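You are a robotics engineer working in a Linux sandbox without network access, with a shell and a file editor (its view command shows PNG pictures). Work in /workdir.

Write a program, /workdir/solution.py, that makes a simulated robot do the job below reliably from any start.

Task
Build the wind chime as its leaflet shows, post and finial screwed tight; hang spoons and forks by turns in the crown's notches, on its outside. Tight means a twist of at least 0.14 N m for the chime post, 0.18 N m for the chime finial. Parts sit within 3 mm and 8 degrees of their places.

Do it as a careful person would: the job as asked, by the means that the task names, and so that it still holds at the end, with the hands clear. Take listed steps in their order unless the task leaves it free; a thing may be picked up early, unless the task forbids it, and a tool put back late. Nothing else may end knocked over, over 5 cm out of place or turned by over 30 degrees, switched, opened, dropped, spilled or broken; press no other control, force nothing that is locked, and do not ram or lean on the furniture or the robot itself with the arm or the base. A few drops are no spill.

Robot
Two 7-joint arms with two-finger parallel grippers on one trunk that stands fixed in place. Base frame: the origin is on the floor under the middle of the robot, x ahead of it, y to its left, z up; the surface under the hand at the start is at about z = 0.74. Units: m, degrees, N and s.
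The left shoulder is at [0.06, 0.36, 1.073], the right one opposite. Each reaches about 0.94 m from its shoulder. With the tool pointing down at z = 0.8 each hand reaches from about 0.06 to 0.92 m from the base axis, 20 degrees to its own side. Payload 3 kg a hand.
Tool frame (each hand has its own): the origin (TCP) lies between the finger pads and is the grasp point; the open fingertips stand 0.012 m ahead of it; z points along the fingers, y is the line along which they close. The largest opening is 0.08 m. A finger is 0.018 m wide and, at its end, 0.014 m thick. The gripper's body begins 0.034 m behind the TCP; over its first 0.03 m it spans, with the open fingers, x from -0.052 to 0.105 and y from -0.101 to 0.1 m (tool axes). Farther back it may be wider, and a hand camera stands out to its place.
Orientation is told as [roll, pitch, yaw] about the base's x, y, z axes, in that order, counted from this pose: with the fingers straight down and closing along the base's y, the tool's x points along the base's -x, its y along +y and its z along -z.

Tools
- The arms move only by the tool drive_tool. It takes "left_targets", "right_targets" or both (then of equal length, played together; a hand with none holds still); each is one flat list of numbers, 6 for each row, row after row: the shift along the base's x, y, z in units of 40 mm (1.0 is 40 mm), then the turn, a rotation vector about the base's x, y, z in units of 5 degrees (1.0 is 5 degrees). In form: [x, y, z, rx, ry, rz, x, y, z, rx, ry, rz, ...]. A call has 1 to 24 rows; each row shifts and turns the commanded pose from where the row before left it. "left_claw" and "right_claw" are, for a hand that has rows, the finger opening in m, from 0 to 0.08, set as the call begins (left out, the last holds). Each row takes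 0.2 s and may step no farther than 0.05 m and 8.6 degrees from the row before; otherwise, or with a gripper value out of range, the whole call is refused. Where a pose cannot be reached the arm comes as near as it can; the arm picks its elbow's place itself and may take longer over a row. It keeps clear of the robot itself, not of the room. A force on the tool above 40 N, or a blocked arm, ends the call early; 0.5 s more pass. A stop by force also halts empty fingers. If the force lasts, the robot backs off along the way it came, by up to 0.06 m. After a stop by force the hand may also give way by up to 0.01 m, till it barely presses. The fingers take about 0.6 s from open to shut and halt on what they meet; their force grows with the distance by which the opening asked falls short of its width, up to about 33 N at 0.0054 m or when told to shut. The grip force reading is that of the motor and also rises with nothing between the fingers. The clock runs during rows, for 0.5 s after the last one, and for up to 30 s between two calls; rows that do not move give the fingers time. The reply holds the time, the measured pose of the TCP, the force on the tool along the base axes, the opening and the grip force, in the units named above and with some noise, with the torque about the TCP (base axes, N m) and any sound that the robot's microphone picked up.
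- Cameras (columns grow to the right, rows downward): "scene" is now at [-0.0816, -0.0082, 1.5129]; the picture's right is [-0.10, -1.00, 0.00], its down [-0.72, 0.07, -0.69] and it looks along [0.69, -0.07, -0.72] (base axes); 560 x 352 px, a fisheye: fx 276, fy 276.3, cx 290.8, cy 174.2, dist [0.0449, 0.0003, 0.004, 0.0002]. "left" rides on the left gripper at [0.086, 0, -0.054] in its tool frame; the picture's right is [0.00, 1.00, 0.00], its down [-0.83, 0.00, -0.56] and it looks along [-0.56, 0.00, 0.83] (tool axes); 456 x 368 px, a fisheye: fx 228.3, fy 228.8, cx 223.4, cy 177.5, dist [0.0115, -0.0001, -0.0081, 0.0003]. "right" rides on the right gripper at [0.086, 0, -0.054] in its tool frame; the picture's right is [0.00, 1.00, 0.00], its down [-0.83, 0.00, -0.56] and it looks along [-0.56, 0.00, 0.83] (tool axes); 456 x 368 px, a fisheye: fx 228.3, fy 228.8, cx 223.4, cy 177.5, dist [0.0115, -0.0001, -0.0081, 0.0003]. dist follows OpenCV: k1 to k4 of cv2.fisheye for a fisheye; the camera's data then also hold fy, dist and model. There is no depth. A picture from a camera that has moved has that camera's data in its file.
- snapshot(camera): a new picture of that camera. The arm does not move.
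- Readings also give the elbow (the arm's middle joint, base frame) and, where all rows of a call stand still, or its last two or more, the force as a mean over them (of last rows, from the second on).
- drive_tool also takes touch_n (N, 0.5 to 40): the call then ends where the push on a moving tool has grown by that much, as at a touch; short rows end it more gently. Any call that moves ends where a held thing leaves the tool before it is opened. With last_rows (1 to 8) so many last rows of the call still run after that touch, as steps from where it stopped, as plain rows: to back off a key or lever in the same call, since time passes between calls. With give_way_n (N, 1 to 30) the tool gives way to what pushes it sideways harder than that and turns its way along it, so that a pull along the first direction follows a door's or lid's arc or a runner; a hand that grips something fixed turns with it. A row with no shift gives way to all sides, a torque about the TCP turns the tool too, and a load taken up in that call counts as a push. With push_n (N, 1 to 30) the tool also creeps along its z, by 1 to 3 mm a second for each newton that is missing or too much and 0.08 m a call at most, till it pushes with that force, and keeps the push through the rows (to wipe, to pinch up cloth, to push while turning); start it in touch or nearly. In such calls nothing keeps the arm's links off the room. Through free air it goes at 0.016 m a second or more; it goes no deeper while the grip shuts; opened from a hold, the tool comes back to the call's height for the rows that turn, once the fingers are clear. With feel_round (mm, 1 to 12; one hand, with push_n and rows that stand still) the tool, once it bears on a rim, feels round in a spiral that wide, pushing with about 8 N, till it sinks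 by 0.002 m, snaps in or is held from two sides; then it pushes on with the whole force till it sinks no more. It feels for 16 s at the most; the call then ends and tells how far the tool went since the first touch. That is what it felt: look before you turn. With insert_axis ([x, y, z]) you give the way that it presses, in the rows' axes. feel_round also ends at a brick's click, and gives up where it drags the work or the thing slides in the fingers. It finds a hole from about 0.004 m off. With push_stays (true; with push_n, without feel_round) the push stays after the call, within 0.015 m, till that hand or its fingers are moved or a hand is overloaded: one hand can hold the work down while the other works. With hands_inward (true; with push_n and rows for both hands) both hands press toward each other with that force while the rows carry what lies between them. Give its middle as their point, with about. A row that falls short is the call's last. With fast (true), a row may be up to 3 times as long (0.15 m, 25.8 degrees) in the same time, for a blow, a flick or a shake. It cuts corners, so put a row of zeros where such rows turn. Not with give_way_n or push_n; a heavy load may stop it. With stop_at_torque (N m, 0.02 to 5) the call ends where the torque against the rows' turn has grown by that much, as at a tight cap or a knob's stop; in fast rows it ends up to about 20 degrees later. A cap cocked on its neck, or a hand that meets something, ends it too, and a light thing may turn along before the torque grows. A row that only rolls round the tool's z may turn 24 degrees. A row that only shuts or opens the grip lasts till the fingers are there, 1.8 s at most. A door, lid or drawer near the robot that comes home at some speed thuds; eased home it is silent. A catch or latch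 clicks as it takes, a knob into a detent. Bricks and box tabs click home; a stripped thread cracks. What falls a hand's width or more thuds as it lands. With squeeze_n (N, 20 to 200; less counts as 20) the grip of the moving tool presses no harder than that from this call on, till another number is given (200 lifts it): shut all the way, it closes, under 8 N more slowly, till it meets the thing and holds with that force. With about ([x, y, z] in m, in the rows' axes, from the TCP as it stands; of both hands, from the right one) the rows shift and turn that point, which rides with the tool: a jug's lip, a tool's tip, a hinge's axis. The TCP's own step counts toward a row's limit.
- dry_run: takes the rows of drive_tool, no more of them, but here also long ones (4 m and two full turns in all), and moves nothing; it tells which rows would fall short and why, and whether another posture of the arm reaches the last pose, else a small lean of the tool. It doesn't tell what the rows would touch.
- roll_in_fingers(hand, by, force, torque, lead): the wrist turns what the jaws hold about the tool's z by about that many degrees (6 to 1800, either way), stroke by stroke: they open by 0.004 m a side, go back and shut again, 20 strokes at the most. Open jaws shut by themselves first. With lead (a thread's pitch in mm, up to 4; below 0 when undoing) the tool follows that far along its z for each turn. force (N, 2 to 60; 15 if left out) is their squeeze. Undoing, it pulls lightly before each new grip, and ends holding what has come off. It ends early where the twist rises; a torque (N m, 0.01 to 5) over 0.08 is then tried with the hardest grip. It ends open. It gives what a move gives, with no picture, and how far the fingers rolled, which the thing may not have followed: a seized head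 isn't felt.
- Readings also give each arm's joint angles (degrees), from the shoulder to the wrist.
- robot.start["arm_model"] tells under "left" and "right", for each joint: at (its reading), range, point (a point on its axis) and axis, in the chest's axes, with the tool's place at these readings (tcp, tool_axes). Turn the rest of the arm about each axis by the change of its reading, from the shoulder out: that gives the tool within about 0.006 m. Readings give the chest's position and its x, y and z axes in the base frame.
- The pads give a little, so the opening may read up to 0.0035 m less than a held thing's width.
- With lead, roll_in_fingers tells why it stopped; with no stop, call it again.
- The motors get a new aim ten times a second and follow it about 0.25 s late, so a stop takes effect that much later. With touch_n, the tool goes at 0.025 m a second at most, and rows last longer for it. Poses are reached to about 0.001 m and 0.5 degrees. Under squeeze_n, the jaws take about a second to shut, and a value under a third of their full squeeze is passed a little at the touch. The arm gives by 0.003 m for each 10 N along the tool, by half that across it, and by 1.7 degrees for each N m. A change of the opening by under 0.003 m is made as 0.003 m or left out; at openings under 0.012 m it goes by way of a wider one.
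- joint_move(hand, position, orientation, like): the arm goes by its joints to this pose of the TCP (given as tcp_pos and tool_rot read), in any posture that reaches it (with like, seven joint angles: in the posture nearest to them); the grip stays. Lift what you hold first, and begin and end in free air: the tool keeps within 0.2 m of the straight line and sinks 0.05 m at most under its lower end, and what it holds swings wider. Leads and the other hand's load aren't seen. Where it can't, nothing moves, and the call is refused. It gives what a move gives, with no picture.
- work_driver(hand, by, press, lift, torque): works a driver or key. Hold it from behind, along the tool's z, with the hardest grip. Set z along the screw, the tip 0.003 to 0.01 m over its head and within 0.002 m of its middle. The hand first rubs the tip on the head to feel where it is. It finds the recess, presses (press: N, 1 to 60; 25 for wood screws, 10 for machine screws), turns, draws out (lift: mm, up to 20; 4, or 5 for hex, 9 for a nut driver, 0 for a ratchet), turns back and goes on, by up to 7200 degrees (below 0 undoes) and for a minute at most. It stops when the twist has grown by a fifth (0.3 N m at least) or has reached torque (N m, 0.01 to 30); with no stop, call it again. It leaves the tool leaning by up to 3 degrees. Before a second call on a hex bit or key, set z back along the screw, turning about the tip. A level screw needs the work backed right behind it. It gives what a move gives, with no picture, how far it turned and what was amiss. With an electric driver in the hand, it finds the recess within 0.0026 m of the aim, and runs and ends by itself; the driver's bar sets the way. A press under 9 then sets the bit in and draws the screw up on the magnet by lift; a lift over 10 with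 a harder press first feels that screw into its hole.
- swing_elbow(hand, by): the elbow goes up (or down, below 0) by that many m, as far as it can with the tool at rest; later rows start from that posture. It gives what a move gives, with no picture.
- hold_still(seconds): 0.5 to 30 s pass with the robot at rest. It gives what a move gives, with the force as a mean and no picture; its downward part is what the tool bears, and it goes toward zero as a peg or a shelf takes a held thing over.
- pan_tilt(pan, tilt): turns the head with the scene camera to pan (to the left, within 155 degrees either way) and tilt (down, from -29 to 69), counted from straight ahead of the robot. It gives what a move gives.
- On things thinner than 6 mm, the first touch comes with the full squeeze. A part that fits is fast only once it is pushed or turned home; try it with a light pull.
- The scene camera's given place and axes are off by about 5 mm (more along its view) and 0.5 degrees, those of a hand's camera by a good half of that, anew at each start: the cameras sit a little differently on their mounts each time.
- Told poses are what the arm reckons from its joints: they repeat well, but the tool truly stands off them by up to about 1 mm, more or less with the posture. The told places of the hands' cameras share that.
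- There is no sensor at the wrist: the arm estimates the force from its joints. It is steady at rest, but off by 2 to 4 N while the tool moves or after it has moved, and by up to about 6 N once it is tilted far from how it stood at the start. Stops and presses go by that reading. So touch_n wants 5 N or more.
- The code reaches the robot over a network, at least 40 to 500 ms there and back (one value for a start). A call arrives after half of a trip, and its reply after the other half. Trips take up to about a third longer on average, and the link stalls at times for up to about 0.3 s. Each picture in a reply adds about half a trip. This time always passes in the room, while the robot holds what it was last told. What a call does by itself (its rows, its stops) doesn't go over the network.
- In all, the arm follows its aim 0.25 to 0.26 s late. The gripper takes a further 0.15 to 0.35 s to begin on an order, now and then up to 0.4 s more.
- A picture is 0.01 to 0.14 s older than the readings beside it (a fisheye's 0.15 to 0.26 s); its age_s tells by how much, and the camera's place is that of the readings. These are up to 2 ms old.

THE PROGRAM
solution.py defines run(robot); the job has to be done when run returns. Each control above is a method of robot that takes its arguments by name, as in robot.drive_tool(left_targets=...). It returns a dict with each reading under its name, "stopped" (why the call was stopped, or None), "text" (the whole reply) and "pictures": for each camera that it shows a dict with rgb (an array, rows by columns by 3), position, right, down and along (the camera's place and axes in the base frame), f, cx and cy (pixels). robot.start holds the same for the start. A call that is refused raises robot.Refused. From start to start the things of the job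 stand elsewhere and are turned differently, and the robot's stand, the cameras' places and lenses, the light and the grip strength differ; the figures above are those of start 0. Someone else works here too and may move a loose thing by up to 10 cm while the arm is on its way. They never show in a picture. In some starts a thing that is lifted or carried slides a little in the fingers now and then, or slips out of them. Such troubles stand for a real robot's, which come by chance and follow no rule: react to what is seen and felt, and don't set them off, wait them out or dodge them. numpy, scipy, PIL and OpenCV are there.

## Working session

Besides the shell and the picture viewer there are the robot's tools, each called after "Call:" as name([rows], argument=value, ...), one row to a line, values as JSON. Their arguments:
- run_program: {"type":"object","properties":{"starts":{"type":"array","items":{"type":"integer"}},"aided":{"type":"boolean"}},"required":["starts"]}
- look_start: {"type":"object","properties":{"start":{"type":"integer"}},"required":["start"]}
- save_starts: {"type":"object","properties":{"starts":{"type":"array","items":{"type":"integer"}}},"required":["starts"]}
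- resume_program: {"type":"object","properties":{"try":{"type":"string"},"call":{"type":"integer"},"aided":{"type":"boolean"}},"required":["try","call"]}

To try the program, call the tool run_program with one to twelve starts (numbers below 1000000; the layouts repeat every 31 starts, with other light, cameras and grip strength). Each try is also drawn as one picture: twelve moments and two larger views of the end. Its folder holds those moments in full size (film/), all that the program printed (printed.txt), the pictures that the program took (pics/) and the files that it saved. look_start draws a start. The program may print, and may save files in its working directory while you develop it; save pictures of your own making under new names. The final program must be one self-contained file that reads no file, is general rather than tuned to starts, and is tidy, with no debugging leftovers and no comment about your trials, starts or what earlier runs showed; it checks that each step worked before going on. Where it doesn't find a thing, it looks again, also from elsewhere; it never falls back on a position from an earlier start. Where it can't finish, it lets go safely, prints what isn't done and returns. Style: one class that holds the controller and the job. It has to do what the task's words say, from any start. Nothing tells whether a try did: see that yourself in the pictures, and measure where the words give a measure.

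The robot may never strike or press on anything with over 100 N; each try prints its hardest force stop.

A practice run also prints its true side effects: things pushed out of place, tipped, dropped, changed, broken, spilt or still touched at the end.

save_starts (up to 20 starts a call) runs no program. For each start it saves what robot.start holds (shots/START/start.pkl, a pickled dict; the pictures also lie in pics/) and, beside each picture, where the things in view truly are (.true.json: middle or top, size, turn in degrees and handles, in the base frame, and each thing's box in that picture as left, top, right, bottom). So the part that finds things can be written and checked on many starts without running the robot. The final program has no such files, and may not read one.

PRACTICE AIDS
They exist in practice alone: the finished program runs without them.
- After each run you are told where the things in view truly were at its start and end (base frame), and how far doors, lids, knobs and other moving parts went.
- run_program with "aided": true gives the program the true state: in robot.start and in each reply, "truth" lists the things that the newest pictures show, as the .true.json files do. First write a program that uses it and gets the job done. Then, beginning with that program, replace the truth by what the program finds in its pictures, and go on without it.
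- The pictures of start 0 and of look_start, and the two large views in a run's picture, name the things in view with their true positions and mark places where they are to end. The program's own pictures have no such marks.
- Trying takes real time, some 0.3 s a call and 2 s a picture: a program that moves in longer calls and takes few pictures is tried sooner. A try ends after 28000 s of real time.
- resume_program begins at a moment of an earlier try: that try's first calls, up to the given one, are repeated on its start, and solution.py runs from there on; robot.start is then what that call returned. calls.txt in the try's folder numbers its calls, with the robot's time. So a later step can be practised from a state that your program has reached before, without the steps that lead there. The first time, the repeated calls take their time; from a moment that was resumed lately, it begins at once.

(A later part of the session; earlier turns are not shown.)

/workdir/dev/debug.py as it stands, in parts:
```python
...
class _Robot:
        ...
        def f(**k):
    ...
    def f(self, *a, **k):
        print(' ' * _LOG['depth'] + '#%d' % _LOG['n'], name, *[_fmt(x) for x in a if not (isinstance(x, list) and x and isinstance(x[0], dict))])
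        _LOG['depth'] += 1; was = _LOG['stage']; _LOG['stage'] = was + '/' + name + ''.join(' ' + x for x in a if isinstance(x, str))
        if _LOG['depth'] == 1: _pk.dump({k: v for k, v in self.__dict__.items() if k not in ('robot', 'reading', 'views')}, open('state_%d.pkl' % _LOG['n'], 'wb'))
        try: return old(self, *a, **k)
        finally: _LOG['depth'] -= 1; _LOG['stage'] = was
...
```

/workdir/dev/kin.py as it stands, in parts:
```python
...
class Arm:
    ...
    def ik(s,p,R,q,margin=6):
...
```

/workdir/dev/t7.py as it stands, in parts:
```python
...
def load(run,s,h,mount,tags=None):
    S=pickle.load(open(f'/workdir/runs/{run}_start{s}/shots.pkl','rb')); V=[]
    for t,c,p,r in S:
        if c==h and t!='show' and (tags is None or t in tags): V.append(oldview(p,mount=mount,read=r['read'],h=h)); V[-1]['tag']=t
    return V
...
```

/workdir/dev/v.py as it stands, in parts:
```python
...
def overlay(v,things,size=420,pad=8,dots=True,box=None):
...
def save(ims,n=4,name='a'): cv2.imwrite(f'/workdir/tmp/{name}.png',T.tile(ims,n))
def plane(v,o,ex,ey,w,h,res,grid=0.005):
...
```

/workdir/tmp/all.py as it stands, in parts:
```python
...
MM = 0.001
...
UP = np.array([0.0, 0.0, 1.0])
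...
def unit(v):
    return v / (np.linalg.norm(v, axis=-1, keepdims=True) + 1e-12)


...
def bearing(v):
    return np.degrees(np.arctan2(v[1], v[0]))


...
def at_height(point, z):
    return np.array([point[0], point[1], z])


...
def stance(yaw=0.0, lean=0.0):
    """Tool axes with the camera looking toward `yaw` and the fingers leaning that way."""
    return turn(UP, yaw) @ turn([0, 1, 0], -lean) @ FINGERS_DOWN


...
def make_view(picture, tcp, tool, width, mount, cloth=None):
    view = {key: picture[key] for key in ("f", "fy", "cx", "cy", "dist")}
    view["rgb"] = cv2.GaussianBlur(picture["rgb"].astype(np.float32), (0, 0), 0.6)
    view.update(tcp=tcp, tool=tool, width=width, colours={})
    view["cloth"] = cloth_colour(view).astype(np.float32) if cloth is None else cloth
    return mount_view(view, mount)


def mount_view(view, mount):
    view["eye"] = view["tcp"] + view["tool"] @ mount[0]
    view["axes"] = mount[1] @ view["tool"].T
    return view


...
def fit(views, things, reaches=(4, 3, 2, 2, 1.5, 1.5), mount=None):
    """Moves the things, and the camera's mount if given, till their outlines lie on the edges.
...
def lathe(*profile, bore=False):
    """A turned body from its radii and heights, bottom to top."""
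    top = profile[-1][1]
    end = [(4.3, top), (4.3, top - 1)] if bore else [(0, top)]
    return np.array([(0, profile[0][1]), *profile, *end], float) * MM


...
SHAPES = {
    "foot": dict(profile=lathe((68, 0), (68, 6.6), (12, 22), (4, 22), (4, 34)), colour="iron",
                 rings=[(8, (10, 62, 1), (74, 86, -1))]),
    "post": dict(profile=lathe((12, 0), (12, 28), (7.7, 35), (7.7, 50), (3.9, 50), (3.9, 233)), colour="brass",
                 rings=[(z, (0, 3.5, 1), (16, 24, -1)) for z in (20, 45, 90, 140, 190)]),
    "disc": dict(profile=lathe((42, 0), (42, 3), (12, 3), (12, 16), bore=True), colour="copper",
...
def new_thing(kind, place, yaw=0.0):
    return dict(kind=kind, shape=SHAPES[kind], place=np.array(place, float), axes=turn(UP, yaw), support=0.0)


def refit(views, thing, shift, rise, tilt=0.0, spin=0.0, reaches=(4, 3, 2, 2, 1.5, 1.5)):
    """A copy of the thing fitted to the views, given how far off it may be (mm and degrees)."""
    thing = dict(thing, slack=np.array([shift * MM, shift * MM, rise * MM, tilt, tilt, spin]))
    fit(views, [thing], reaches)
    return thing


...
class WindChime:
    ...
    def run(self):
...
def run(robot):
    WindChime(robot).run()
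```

```bash
cd /workdir && cat > dev/r.py <<'E'
from v import *
def views(run):
    L=pickle.load(open(glob.glob(f'/workdir/runs/{run}/views.pkl')[0],'rb'))
    for r in L:
        for t in list(r['things'].values())+list(r['held'].values()): t['shape']=SHAPES[t['kind']]
    return L
def mk(r,mount=None):
    v=make_view(r['pic'],r['tcp'],r['tool'],r['width'],mount or r['mount'],r['cloth']); v['raw']=r['pic']['rgb']; return v
def tru(r,n): return [t for t in r['truth'] or [] if n in t['name']]
def raw(r,k=1): return cv2.resize(np.ascontiguousarray(r['pic']['rgb'][::-1,::-1,::-1]),None,fx=k,fy=k)
E
cd dev && python - <<'E'
from r import *
for run in('017_start7','017_start0'):
    L=views(run); last=None
    for i,r in enumerate(L):
        s=[(t['name'][6:],t['centre'],t['yaw']) for n in('foot','post') for t in tru(r,n)]
        if ('post' in r['stage'] or 'disc' in r['stage']) and s!=last: print(i,r['n'],r['stage'][-28:],s); last=s
E
awk '/#172 tighten_post/,/#210/' ../runs/017_start7/printed.txt | grep -E '^\s+\.[0-9]' | cut -c7-150 | head -16; grep -B3 -A3 "roll_" ../runs/017_start7/printed.txt | cut -c1-200
```

```text
36 121 left post/close_in left post [('foot', [0.605, -0.087, 0.757], 91.0), ('post', [0.845, 0.265, 0.864], -90.0)]
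42 140 st/take_part post/check_held [('foot', [0.605, -0.087, 0.757], 91.0), ('post', [0.845, 0.264, 0.894], -90.0)]
43 143 /fit_post/sight_tip [('foot', [0.605, -0.087, 0.757], 91.0), ('post', [0.636, 0.016, 0.917], -118.0)]
44 145 /fit_post/sight_tip [('foot', [0.605, -0.087, 0.757], 91.0), ('post', [0.572, -0.072, 0.917], -118.0)]
45 148 t/sight_tip/search left foot [('foot', [0.605, -0.087, 0.757], 91.0), ('post', [0.509, -0.034, 0.884], -118.0)]
46 151 t/sight_tip/search left foot [('foot', [0.605, -0.087, 0.757], 91.0), ('post', [0.579, 0.063, 0.914], -118.0)]
47 154 /fit_post/sight_tip [('foot', [0.605, -0.087, 0.757], 91.0), ('post', [0.635, -0.041, 0.916], -118.0)]
48 156 /fit_post/sight_tip [('foot', [0.605, -0.087, 0.757], 91.0), ('post', [0.572, -0.131, 0.916], -118.0)]
50 177 /tighten_post [('foot', [0.605, -0.087, 0.757], 91.0), ('post', [0.605, -0.087, 0.878], -95.0)]
52 192 /tighten_post [('foot', [0.606, -0.088, 0.757], 90.0), ('post', [0.606, -0.088, 0.878], -118.0)]
53 202 /tighten_post [('foot', [0.606, -0.088, 0.757], 90.0), ('post', [0.606, -0.088, 0.878], -119.0)]
54 213 left disc/close_in left disc [('foot', [0.605, -0.088, 0.757], 89.0), ('post', [0.605, -0.088, 0.878], -120.0)]
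28 95 left post/close_in left post [('foot', [0.606, -0.083, 0.757], 62.0), ('post', [0.845, 0.215, 0.864], -90.0)]
35 117 st/take_part post/check_held [('foot', [0.606, -0.083, 0.757], 62.0), ('post', [0.845, 0.215, 0.894], -90.0)]
36 120 /fit_post/sight_tip [('foot', [0.606, -0.083, 0.757], 62.0), ('post', [0.64, -0.039, 0.916], -119.0)]
37 122 /fit_post/sight_tip [('foot', [0.606, -0.083, 0.757], 62.0), ('post', [0.572, -0.124, 0.917], -119.0)]
39 143 /tighten_post [('foot', [0.606, -0.083, 0.757], 62.0), ('post', [0.606, -0.083, 0.878], -96.0)]
41 159 left disc/close_in left disc [('foot', [0.605, -0.081, 0.757], 62.0), ('post', [0.605, -0.081, 0.878], -120.0)]
.173 drive l t342 [0.6049, -0.0869, 1.092] [0.0, 0.5, 113.5] F [-0.3, -0.6, 0.0] Tz 0.13 w 0.0498 0.1 q7 -194.4
.174 drive l t347 [0.5145, -0.1521, 1.0917] [-0.2, -0.3, -144.6] F [1.1, -0.7, -1.0] Tz 0.08 w 0.0498 0.0 q7 -88.0
.175 drive l t350 [0.531, -0.1399, 0.941] [0.8, 72.3, -144.5] F [1.8, -0.8, 0.9] Tz 0.54 w 0.0498 0.1 q7 -47.5
.176 drive l t352 [0.5557, -0.122, 0.8112] [-0.1, 71.9, -145.2] F [2.4, -1.4, 0.8] Tz 0.42 w 0.0498 0.0 q7 -40.8
.178 drive l t356 [0.6017, -0.0909, 0.7916] [-0.2, 71.9, -145.3] F [2.2, -1.8, 1.1] Tz 0.4 w 0.0498 0.1 q7 -40.8
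.179 drive l t357 [0.6019, -0.09, 0.7929] [-0.2, 71.9, -144.8] F [3.0, -0.1, 1.3] Tz 0.21 w 0.0498 0.1 q7 -40.9
.180 drive l t358 [0.6008, -0.09, 0.7932] [-0.1, 71.9, -145.2] F [3.9, -0.5, 1.7] Tz 0.43 w 0.0498 0.1 q7 -40.7
.181 drive l t360 [0.6019, -0.0902, 0.792] [-0.2, 71.9, -145.3] F [3.0, -1.0, 1.8] Tz 0.43 w 0.0498 0.0 q7 -40.8
.183 drive l t362 [0.6021, -0.0895, 0.7926] [-0.3, 72.5, -145.3] F [2.7, 0.2, 3.9] Tz 0.43 w 0.0246 20.1 q7 -40.7
.184 drive l t368 [0.6, -0.0873, 0.7922] [0.6, 71.9, 176.1] F [1.8, 1.1, -0.1] Tz 0.68 w 0.0246 20.3 q7 -23.6
.186 drive l t371 [0.6008, -0.0884, 0.7919] [0.6, 71.9, 175.5] F [2.6, -1.9, -0.4] Tz 0.54 w 0.0396 0.0 q7 -23.4
.188 drive l t376 [0.6009, -0.0901, 0.793] [-0.3, 71.9, -145.0] F [1.6, -0.2, 1.2] Tz 0.32 w 0.0396 0.1 q7 -40.8
.189 drive l t377 [0.6023, -0.0901, 0.7922] [-0.2, 71.9, -145.5] F [3.1, -1.9, 2.1] Tz 0.69 w 0.0396 0.0 q7 -40.7
.190 drive l t378 [0.601, -0.0902, 0.7929] [-0.3, 71.9, -145.0] F [3.5, -0.1, 1.0] Tz 0.5 w 0.0396 0.2 q7 -40.8
.191 drive l t379 [0.6024, -0.0911, 0.7922] [0.2, 72.2, -144.9] F [3.2, -1.8, 2.0] Tz 0.49 w 0.0396 0.1 q7 -40.6
.193 drive l t382 [0.6022, -0.0904, 0.7922] [0.2, 72.2, -144.8] F [3.7, -1.3, 2.3] Tz 0.47 w 0.0244 20.1 q7 -40.6
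      .168 drive l t275 [0.6049, -0.0884, 0.9821] [0.1, 0.0, -35.5] F [0.0, 0.2, -0.3] Tz -0.05 w 0.0218 0.0 q7 4.1
      .169 drive l t277 [0.6042, -0.0879, 0.9813] [-0.1, -0.1, -35.9] F [0.7, 0.3, -0.6] Tz -0.09 w 0.0218 0.1 q7 3.6
      .170 drive l t278 [0.6054, -0.0878, 0.9813] [-0.1, -0.1, -35.9] F [0.5, 0.9, 0.2] Tz -0.11 w 0.0218 0.0 q7 3.6
      .171 roll_ l t339 [0.6048, -0.0875, 0.9774] [0.0, 0.5, 113.5] F [0.1, -1.0, 0.6] Tz 0.3 w 0.0148 0.2 q7 -191.6
    >> 171 fingers rolled: 1110.0
    >> 171 strokes: 7
      .172 drive l t341 [0.6046, -0.0872, 1.0268] [0.0, 0.5, 113.5] F [0.0, -1.6, -0.7] Tz -0.05 w 0.0148 0.1 q7 -192.8
```

```bash
cd /workdir && awk '/ \.23[6-9] | \.24[0-4] | \.4[6-9] | \.9[01] /' runs/017_start7/printed.txt | cut -c7-150; awk '/ \.18[2-9] | \.4[7-9] /' runs/017_start0/printed.txt | cut -c7-150; cd dev; python - <<'E'
from r import *
exec(open('kin.py').read())
L=views('017_start7')
ims=[raw(r) for r in L if r['stage']=='/stack_part disc'][:2]
L0=views('017_start0')
ims+=[raw(r) for r in L0 if r['stage'].endswith('bead 1/check_held')][:1]
save(ims,3)
A=Arm(T.AM['left'],np.array([0,0,1.073]))
for spot in([0.6,0.06],[0.605,-0.088],[0.66,-0.1]):
  b=bearing(np.array(spot)-[0.06,0.36])
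  for dy in(-60,-30,0,30,60,90):
    q=A.ik(np.array([*spot,0.97]),stance(b+dy,0),[20,20,10,100,0,60,dy]); o=[]
    for z,l in((0.97,20),(0.97,40),(0.97,60),(0.91,60),(0.85,60)):
        q=A.ik(np.array([*spot,z]),stance(b+dy,l),q,margin=2) if q is not None else None
    print(spot,dy,None if q is None else q.round())
E
```

```text
.46 drive r t82 [0.7546, -0.0976, 0.774] [-0.1, 0.4, 30.7] F [0.3, -2.4, 4.8] Tz -0.14 w 0.0238 0.0 q7 -13.7
.47 drive r t84 [0.7539, -0.0978, 0.7742] [0.0, 0.2, 30.7] F [-0.7, -2.2, 6.1] Tz -0.05 w 0.0074 19.9 q7 -13.8
.48 drive r t88 [0.6748, -0.0653, 0.7741] [-0.2, 0.1, 30.7] F [-0.8, -2.8, 2.8] Tz -0.11 w 0.0 15.9 q7 -10.3
.49 drive r t90 [0.675, -0.0653, 0.7741] [-0.2, 0.2, 30.7] F [-0.4, -2.4, 2.3] Tz -0.07 w 0.014 0.0 q7 -10.3
.90 drive r t151 [0.5979, -0.0344, 0.7742] [-0.2, 0.0, 28.1] F [1.7, -3.3, 4.5] Tz 0.04 w 0.007 19.4 q7 -2.8
.91 drive r t154 [0.5976, -0.0347, 0.7742] [-0.1, 0.1, 28.2] F [-0.7, -0.8, 1.7] Tz -0.08 w 0.0208 0.1 q7 -3.0
.236 drive l t460 [0.6048, -0.0875, 1.0052] [0.0, -0.3, -39.3] F [1.4, -2.1, -0.7] Tz 0.18 w 0.0234 20.0 q7 -0.5
.237 drive l t462 [0.6053, -0.088, 1.0011] [-0.1, -0.2, -39.3] F [0.9, -2.9, -2.7] Tz 0.19 w 0.022 20.1 q7 -0.5
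.238 drive l t467 [0.5992, -0.0828, 0.9997] [0.1, -61.6, -39.5] F [-0.7, -0.5, 0.9] Tz 0.36 w 0.022 20.1 q7 2.8
.240 drive l t469 [0.5992, -0.0828, 0.9997] [0.1, -61.6, -39.5] F [-0.9, -0.1, 1.3] Tz 0.34 w 0.022 20.0 q7 2.8
.242 drive l t472 [0.599, -0.0827, 0.9995] [0.1, -61.5, -39.5] F [1.5, -3.3, -0.7] Tz 0.38 w 0.036 0.1 q7 2.8
.243 drive l t474 [0.5874, -0.0728, 1.0076] [0.1, -61.5, -39.5] F [2.0, -3.1, -0.2] Tz 0.22 w 0.036 0.1 q7 2.6
.47 drive r t65 [0.7177, -0.1343, 0.7746] [-0.1, -0.3, 18.7] F [-1.9, -0.8, 1.9] Tz -0.07 w 0.0073 33.2 q7 -4.4
.48 drive r t69 [0.6054, -0.085, 0.7744] [-0.1, -0.4, 18.4] F [1.9, -4.5, 3.4] Tz -0.13 w 0.0073 32.8 q7 2.4
.49 drive r t71 [0.6036, -0.083, 0.7742] [-0.1, -0.3, 18.9] F [-0.9, -1.4, 1.3] Tz -0.16 w 0.0213 0.1 q7 2.2
.182 drive l t316 [0.5985, -0.0767, 0.9619] [-0.4, -61.6, -38.7] F [-4.5, 2.1, -1.9] Tz -0.13 w 0.022 33.0 q7 -96.4
.184 drive l t322 [0.5987, -0.0765, 0.8578] [-0.3, -61.6, -38.8] F [-1.4, 3.2, -2.3] Tz -0.3 w 0.022 33.4 q7 -101.4
.186 drive l t323 [0.5991, -0.0771, 0.8582] [0.2, -62.0, -39.3] F [0.1, 2.8, -1.4] Tz -0.33 w 0.036 0.0 q7 -101.8
.187 drive l t326 [0.545, -0.0331, 0.8885] [0.2, -62.0, -39.3] F [-0.9, 1.9, 0.0] Tz -0.17 w 0.036 0.0 q7 -104.8
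.189 drive l t329 [0.7742, 0.215, 0.8905] [0.1, -0.1, -11.2] F [-1.9, 1.4, 0.8] Tz 0.02 w 0.08 0.0 q7 -26.5Traceback (most recent call last):
  File "<stdin>", line 8, in <module>
  File "<string>", line 6, in __init__
NameError: name 'Rot' is not defined
```

View /workdir/tmp/a.png

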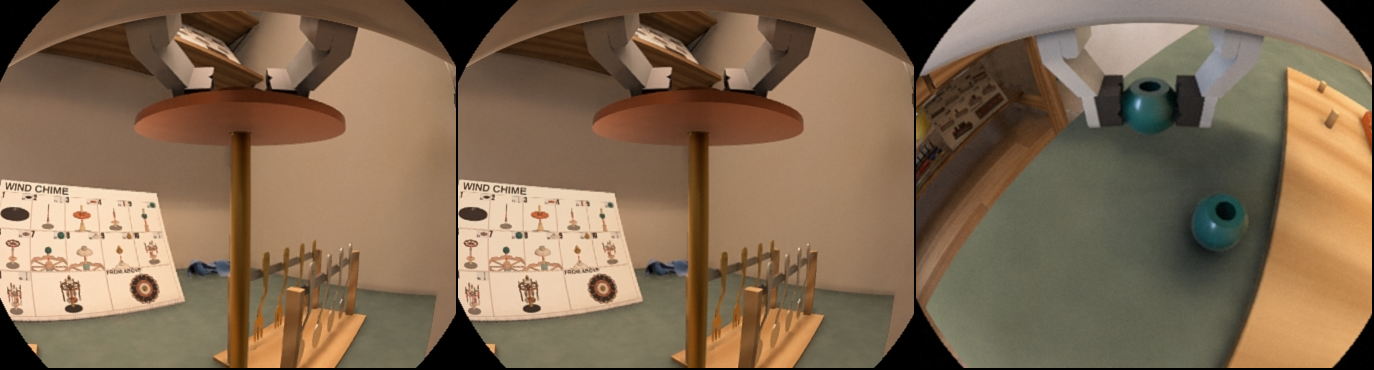

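```bash
cd /workdir/dev; grep -c thud ../runs/017_start*/printed.txt; python - <<'E'
from r import *
Rot=Rotation
exec(open('kin.py').read())
A=Arm(T.AM['left'],np.array([0,0,1.073]))
for spot in([0.6,0.06],[0.605,-0.088],[0.66,-0.1]):
  b=bearing(np.array(spot)-[0.06,0.36])
  for dy in(-90,-60,-45,0,45,60,90):
    q=A.ik(np.array([*spot,0.97]),stance(b+dy,0),[20,20,10,100,0,60,dy]); o=[]
    for z,l in((0.97,10),(0.97,20),(0.97,30),(0.97,40),(0.97,50),(0.97,60),(0.94,60),(0.91,60),(0.88,60),(0.85,60)):
        q=A.ik(np.array([*spot,z]),stance(b+dy,l),q,margin=2) if q is not None else None
    print(spot,dy,None if q is None else q.round())
L=views('017_start0')
r=[r for r in L if r['stage'].endswith('crown/close_in left crown')][0]; r2=[r for r in L if r['stage'].endswith('dome/close_in left dome')][0]
v=mk([r for r in L if r['stage'].endswith('bead 1/check_held')][0])
ims=[plane(v,[x,0.215,0.758],[0,-1,0],[0,0,-1],0.05,0.05,0.0002) for x in(0.775,0.845)]
save(ims+[raw(r2,0.7)],3)
E
```

```text
../runs/017_start0/printed.txt:0
../runs/017_start7/printed.txt:0
[0.6, 0.06] -90 [  -2.   43.   20.  100.   48.   68. -136.]
[0.6, 0.06] -60 [  -7.   35.   27.  117.   78.   43. -141.]
[0.6, 0.06] -45 [  -8.   34.   32.  120.   99.   33. -150.]
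[0.6, 0.06] 0 None
[0.6, 0.06] 45 [102.  69. -70. 128. -35.  -5. 117.]
[0.6, 0.06] 60 [ 98.  60. -63. 122. -32.  18. 117.]
[0.6, 0.06] 90 [ 88.  60. -54. 103. -15.  55. 117.]
[0.605, -0.088] -90 [   6.   60.   31.   76.   34.   69. -122.]
[0.605, -0.088] -60 [  -6.   54.   45.  100.   50.   32. -122.]
[0.605, -0.088] -45 [ -15.   62.   60.  107.   52.    7. -123.]
[0.605, -0.088] 0 None
[0.605, -0.088] 45 [ 96.  65. -62. 108. -43.   5. 117.]
[0.605, -0.088] 60 [ 90.  58. -51. 102. -40.  28. 117.]
[0.605, -0.088] 90 [ 80.  64. -41.  77. -23.  66. 117.]
[0.66, -0.1] -90 [   9.   72.   32.   53.   28.   76. -114.]
[0.66, -0.1] -60 [  -4.   61.   45.   88.   39.   33. -113.]
[0.66, -0.1] -45 [ -11.   67.   57.   97.   36.   10. -109.]
[0.66, -0.1] 0 None
[0.66, -0.1] 45 [ 82.  62. -53.  95. -50.  13. 117.]
[0.66, -0.1] 60 [ 75.  58. -39.  87. -48.  36. 117.]
[0.66, -0.1] 90 [ 62.  70. -23.  53. -37.  79. 117.]
```

View /workdir/tmp/a.png

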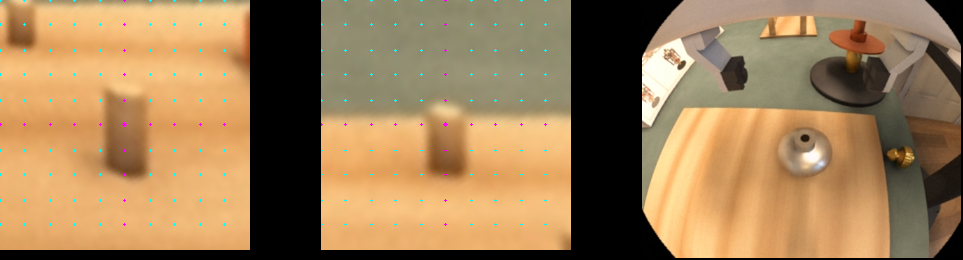

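```bash
cd /workdir/dev; python - <<'E'
from r import *
L=views('017_start0')
ims=[]
for r in [r for r in L if r['stage'].endswith('bead 1/sight_tip')]+[r for r in L if r['stage'] in('/stack_part bead 1','/stack_part crown')]:
    v=mk(r); c=np.array([0.6044,-0.0815,0.983]); a=unit(at_height(c-v['eye'],0)); ex=np.cross(a,UP)
    ims.append(plane(v,c,ex,[0,0,-1],0.024,0.044,0.0001,grid=0.004))
save(ims,4)
E
awk '/ \.28[1-5] | \.31[2-6] |\.21[3-9] /' ../runs/017_start0/printed.txt | cut -c7-150
```

```text
d crown [0.785 0.215 0.748] 0.3 0.23
d crown [0.785 0.215 0.748] 0.3 0.22
d crown [0.785 0.215 0.748] 0.3 0.23
d post [0.842 0.215 0.748] 0.42 0.63
d post [0.845 0.216 0.748] 0.53 0.67
e tube [0.7748 0.215  0.7496] [0. 0. 1.] 0.56
.213 drive l t355 [0.604, -0.0809, 1.0565] [-0.1, -0.3, -39.1] F [-2.3, 0.8, 0.7] Tz -0.07 w 0.0151 33.3 q7 -25.1
.214 drive l t360 [0.6041, -0.0804, 0.9667] [-0.1, -0.3, -39.1] F [-1.0, 1.4, 0.7] Tz -0.09 w 0.0145 32.5 q7 -27.7
.215 drive l t365 [0.6001, -0.0772, 0.9643] [-0.5, -61.8, -38.8] F [-0.5, 2.5, -2.6] Tz -0.39 w 0.0144 33.6 q7 -97.4
.217 drive l t368 [0.6001, -0.0772, 0.9267] [-0.6, -61.9, -38.7] F [0.8, 2.1, -1.1] Tz -0.26 w 0.0144 32.2 q7 -99.6
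.219 drive l t370 [0.6001, -0.0772, 0.9268] [-0.6, -61.9, -38.7] F [1.0, 2.3, -0.2] Tz -0.26 w 0.0284 0.0 q7 -99.6
.281 drive l t438 [0.6043, -0.081, 1.0111] [0.3, -3.3, -39.1] F [-1.2, 1.6, -0.1] Tz -0.08 w 0.0228 32.4 q7 -22.2
.282 drive l t439 [0.6042, -0.0812, 1.0123] [0.0, -2.9, -39.0] F [-0.3, 2.6, -0.1] Tz -0.02 w 0.0228 33.0 q7 -22.0
.283 drive l t442 [0.6042, -0.0811, 1.0022] [0.0, -2.9, -39.0] F [-1.0, 2.1, 1.1] Tz -0.03 w 0.0228 33.1 q7 -22.3
.284 drive l t443 [0.6042, -0.0812, 0.9986] [0.0, -2.9, -39.0] F [-0.6, 0.8, 1.1] Tz 0.0 w 0.0228 33.2 q7 -22.2
.285 drive l t445 [0.6042, -0.0812, 0.9986] [0.0, -2.9, -39.0] F [-0.3, 0.5, 1.0] Tz 0.0 w 0.0369 0.1 q7 -22.3
.312 drive l t473 [0.6045, -0.0818, 1.0161] [0.5, -8.5, -39.1] F [-3.3, -0.1, -1.6] Tz -0.1 w 0.0221 33.1 q7 -23.2
.313 drive l t476 [0.604, -0.082, 1.0069] [0.5, -8.5, -39.1] F [-2.7, 1.1, -0.1] Tz -0.11 w 0.0221 33.6 q7 -23.4
.314 drive l t478 [0.6044, -0.0819, 1.0009] [0.5, -8.5, -39.1] F [-1.5, 0.6, -0.8] Tz -0.06 w 0.0221 33.3 q7 -23.5
.315 drive l t480 [0.6044, -0.0818, 1.0007] [0.5, -8.5, -39.1] F [-1.6, 0.4, 1.8] Tz -0.1 w 0.0361 0.0 q7 -23.5
.316 drive l t481 [0.6037, -0.082, 1.0265] [0.5, -8.5, -39.1] F [-0.5, 1.6, 0.8] Tz -0.01 w 0.0361 0.1 q7 -22.3
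```

View /workdir/tmp/a.png

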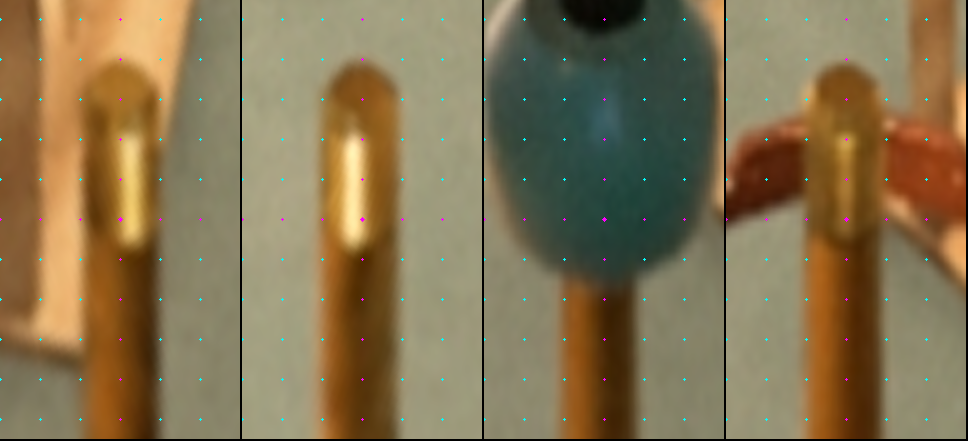

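```bash
cd /workdir/dev; python - <<'E'
from r import *
L=views('017_start0')
ims=[]
def base(r,t): return dict(t,place=r['tcp']+r['tool']@t['place'],axes=r['tool']@t['axes'])
for n in('disc','tube','bead 1','crown','dome'):
    r=[r for r in L if r['stage'].endswith(n+'/check_held')][0]; v=mk(r); t=base(r,r['held']['left'])
    ims.append(overlay(v,[t],360,box=(r['tcp']+r['tool'][:,2]*{'tube':0.03,'disc':0.012,'dome':0.015}.get(n,0.006),{'tube':75,'disc':85,'dome':70,'bead 1':36}.get(n,50))))
R=[r for r in L if r['stage'].endswith('close_in left bead 1')]
t=L[L.index(R[-1])+1]; t=base(t,t['held']['left']); t['place']=t['place']-[0,0,L[L.index(R[-1])+1]['tcp'][2]-R[-1]['tcp'][2]]
ims+=[overlay(mk(r),[t],360) for r in R]
save(ims,4)
E
```

```text
(no output)
```

View /workdir/tmp/a.png

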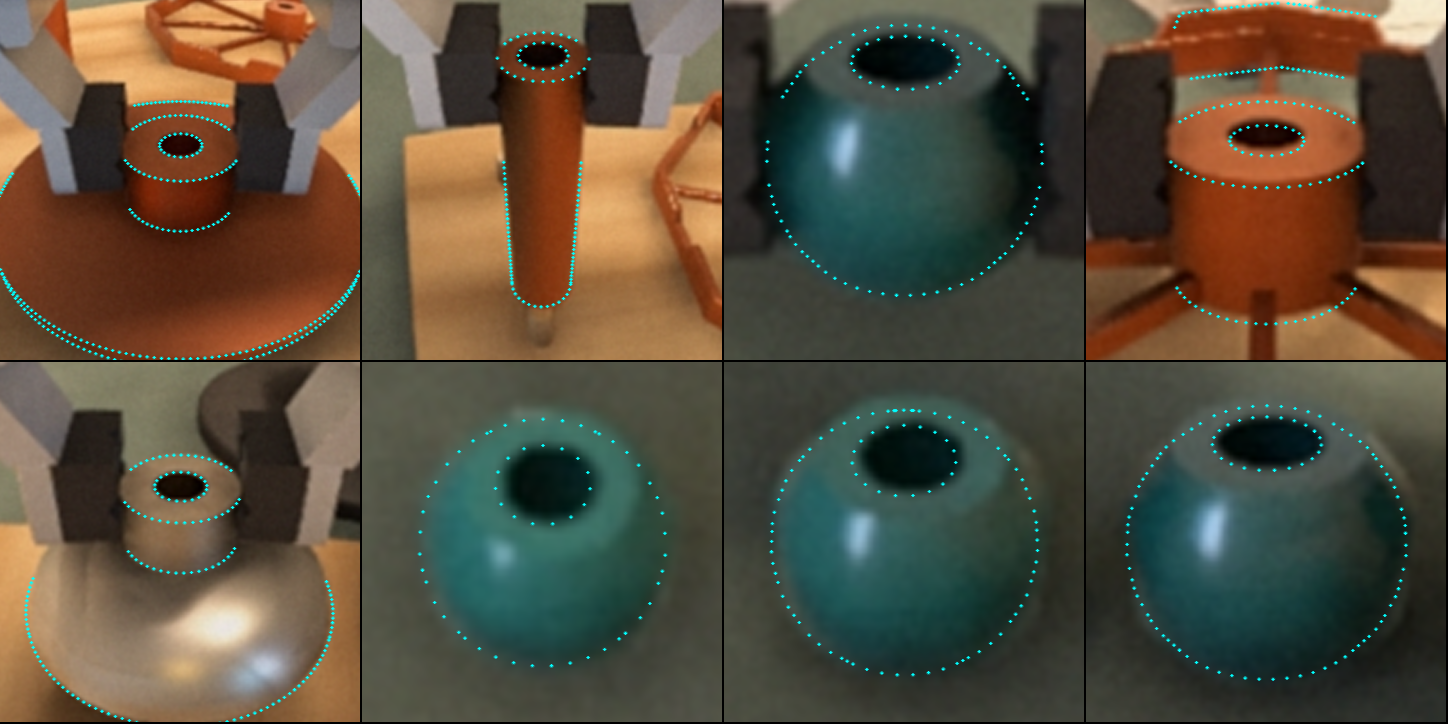

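```bash
cd /workdir/dev; python - <<'E'
from r import *
L=views('017_start7'); last=None
for i,r in enumerate(L[:38]):
    s=[(t['centre'],t['yaw']) for t in tru(r,'foot')]
    if s and s!=last: print(i,r['n'],r['hand'],r['stage'][-32:],r['tcp'],s); last=s
E
awk '/#93 search/,/#107/' ../runs/017_start7/printed.txt | cut -c1-140 | head -20
cat > t11.py <<'E'
from r import *
from scipy.optimize import minimize
groups={}
for run in('017_start0','017_start7'):
    L=views(run)
    for i,r in enumerate(L):
        if r['stage'].endswith('check_held') and 'take_part' in r['stage'] and run[-1]=='0':
            k=r['held']['left']['kind']; groups.setdefault(k,[]).append(([mk(x) for x in L[i-3:i]],L[i-1]['things'][r['held']['left']['name']]))
def score(k,prof):
    s=0
    for V,t in groups[k]:
        t=refit(V,dict(t,shape=dict(t['shape'],profile=prof)),1,1,reaches=(2,1.5,1)); s+=t['support']
    return s/len(groups[k])
def P(pts,b): p=lathe(*pts,bore=True); p[-2:,0]=b*MM; return p
def bead(x): return P([(x[1]+(x[0]-x[1])*np.sin(np.pi*z/20)**x[3],z*x[4]/20) for z in np.linspace(0,20,9)],x[2])
for k,f,x0 in(('bead',bead,[12,7.8,4.1,0.9,20]),('disc',lambda x:P([(x[0],0),(x[0],x[1]),(x[2],x[1]),(x[2],x[3])],x[4]),[42,3,12,16,4.2]),('tube',lambda x:P([(x[0],0),(x[0],x[1])],x[2]),[8,70,4.2]),
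  ('dome',lambda x:P([(x[0],0),(x[0],1.2),(x[1],7.5),(x[2],12.8),(x[3],x[4]),(x[3],x[5])],x[6]),[30,26.5,19,10,15.5,26,4.2])):
    r=minimize(lambda x:-score(k,f(x)),x0,method='Nelder-Mead',options=dict(maxfev=130,initial_simplex=np.vstack([x0,x0+np.eye(len(x0))*0.3])))
    print(k,round(score(k,SHAPES[k]['profile']),3),round(-r.fun,3),r.x.round(2))
E
python t11.py
```

```text
0 7 left /survey [0.4996 0.3294 1.0201] [([0.757, -0.097, 0.757], 97.0)]
13 51 right /place_foot [ 0.675  -0.0657  0.8433] [([0.699, -0.067, 0.757], 92.0)]
19 72 right /place_foot [ 0.6353 -0.0465  0.8443] [([0.653, -0.046, 0.757], 93.0)]
25 93 right /place_foot [ 0.5961 -0.0318  0.8428] [([0.607, -0.03, 0.757], 90.0)]
28 101 right /place_foot [ 0.6046 -0.0304  0.8227] [([0.605, -0.087, 0.757], 91.0)]
 #93 search right foot
      .94 drive r t158 [0.5966, -0.0323, 0.9697] [-0.1, 0.1, 28.2] F [0.1, -1.8, 3.1] Tz -0.06 w 0.0208 0.0 q7 0.6
      .95 drive r t160 [0.578, -0.1162, 0.9699] [-0.3, -0.4, 31.2] F [0.7, -0.7, 3.7] Tz 0.06 w 0.0208 0.0 q7 -7.7
      view 26
      .97 drive r t162 [0.5154, -0.0135, 0.9699] [0.0, 0.1, 31.1] F [0.7, -0.1, 3.1] Tz 0.05 w 0.0208 0.0 q7 5.1
      view 27
   cand foot [ 0.604 -0.031  0.74 ] 0.86 0.71
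   cand foot [ 0.46  -0.079  0.74 ] 0.23 0.21
   cand foot [ 0.46  -0.007  0.74 ] 0.19 0.19
   cand foot [ 0.466 -0.157  0.74 ] 0.14 0.22
      .99 drive r t166 [0.6063, -0.0303, 0.9701] [0.1, 0.0, -38.7] F [-0.1, -1.8, 1.6] Tz 0.05 w 0.08 0.0 q7 64.6
      .100 drive r t168 [0.6046, -0.0304, 0.8227] [0.1, 0.0, -38.6] F [-2.2, 0.6, 1.0] Tz -0.12 w 0.08 0.1 q7 61.6
      view 28
      .102 drive r t171 [0.6058, -0.0299, 0.8234] [-0.1, 0.1, 31.2] F [-1.0, -1.6, 2.8] Tz -0.01 w 0.08 0.0 q7 -0.5
      view 29
      .104 drive r t175 [0.6041, -0.0305, 0.8228] [0.2, 0.2, 100.8] F [-1.3, 0.4, 0.8] Tz -0.02 w 0.08 0.1 q7 -61.7
      view 30
      .106 drive r t180 [0.563, -0.0553, 0.8233] [-0.1, -30.2, 31.4] F [0.6, -1.9, 2.7] Tz 0.1 w 0.08 0.1 q7 -21.2
      view 31
 #107 calibrate right (foot)
bead 0.34 0.436 [12.07  7.99  4.    0.58 19.45]
disc 0.515 0.559 [41.39  2.98 11.79 15.63  4.06]
tube 0.49 0.536 [ 7.74 70.57  3.97]
dome 0.365 0.437 [29.25 26.62 19.82  9.75 15.53 26.43  3.82]
```

```bash
cd /workdir/dev; cat > t12.py <<'E'
from r import *
from t7 import load
from scipy.optimize import minimize
L=views('017_start0'); G=[]
for h in('right','left'):
    R=[r for r in L if r['stage']=='/place_foot' and r['hand']==h][-4:]
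    G.append((R,L[28]['things']['foot']))
L=views('017_start7')
for h in('right','left'):
    R=[r for r in L if r['stage']=='/place_foot' and r['hand']==h][-4:]
    G.append((R,new_thing('foot',[0.605,-0.087,0.74])))
Vs=[[mk(r) for r in R] for R,t in G]
def P(x): return lathe((x[0],0),(x[0],x[1]),(x[2],x[3]),(x[4],x[3]),(x[4],x[5]))
def run(prof,show=False,zs=0.002):
    s=0
    for (R,t),V,k in zip(G,Vs,range(4)):
        m=list(M[k]); [mount_view(v,m) for v in V]
        t=dict(TT[k],shape=dict(profile=prof),slack=np.array([.004,.004,zs,0,0,0])); fit(V,[t],(6,5,4,3,2,2,1.5,1.5) if show else (2,1.5,1),m); s+=t['support']
        if show: print(R[0]['hand'],(m[0]*1000).round(2),t['place'],round(t['support'],3)); M[k]=m; TT[k]=t
    return s/4
M=[R[0]['mount'] for R,t in G]; TT=[t for R,t in G]
x0=np.array([68,6.6,12,22,4,34.]); run(P(x0),True)
r=minimize(lambda x:-run(P(x)),x0,method='Nelder-Mead',options=dict(maxfev=120,initial_simplex=np.vstack([x0,x0+np.eye(6)*-0.4])))
print(r.x.round(2),r.fun); run(P(r.x),True)
save([overlay(Vs[1][i],[TT[1]],480) for i in (1,3)]+[overlay(Vs[1][3],[TT[1]],480,box=(TT[1]['place']+[0,0,0.025],40))],3)
E
python t12.py
```

```text
right [ 82.19  -3.42 -56.14] [ 0.6065 -0.0834  0.7411] 0.687
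left [ 81.69   0.05 -54.12] [ 0.6059 -0.0826  0.7407] 0.653
right [ 81.34  -1.12 -54.81] [ 0.6049 -0.0876  0.7417] 0.624
left [ 81.41   2.61 -49.56] [ 0.6052 -0.0874  0.7406] 0.655
[68.47  7.16 11.03 23.32  4.2  33.51] -0.6345633033473339
right [ 83.02  -3.53 -57.3 ] [ 0.6065 -0.0834  0.741 ] 0.692
left [ 82.56   0.07 -54.99] [ 0.6059 -0.0826  0.7404] 0.656
right [ 81.47  -0.93 -54.8 ] [ 0.6048 -0.088   0.7401] 0.663
left [ 82.23   2.76 -50.57] [ 0.6051 -0.0878  0.7404] 0.675
```

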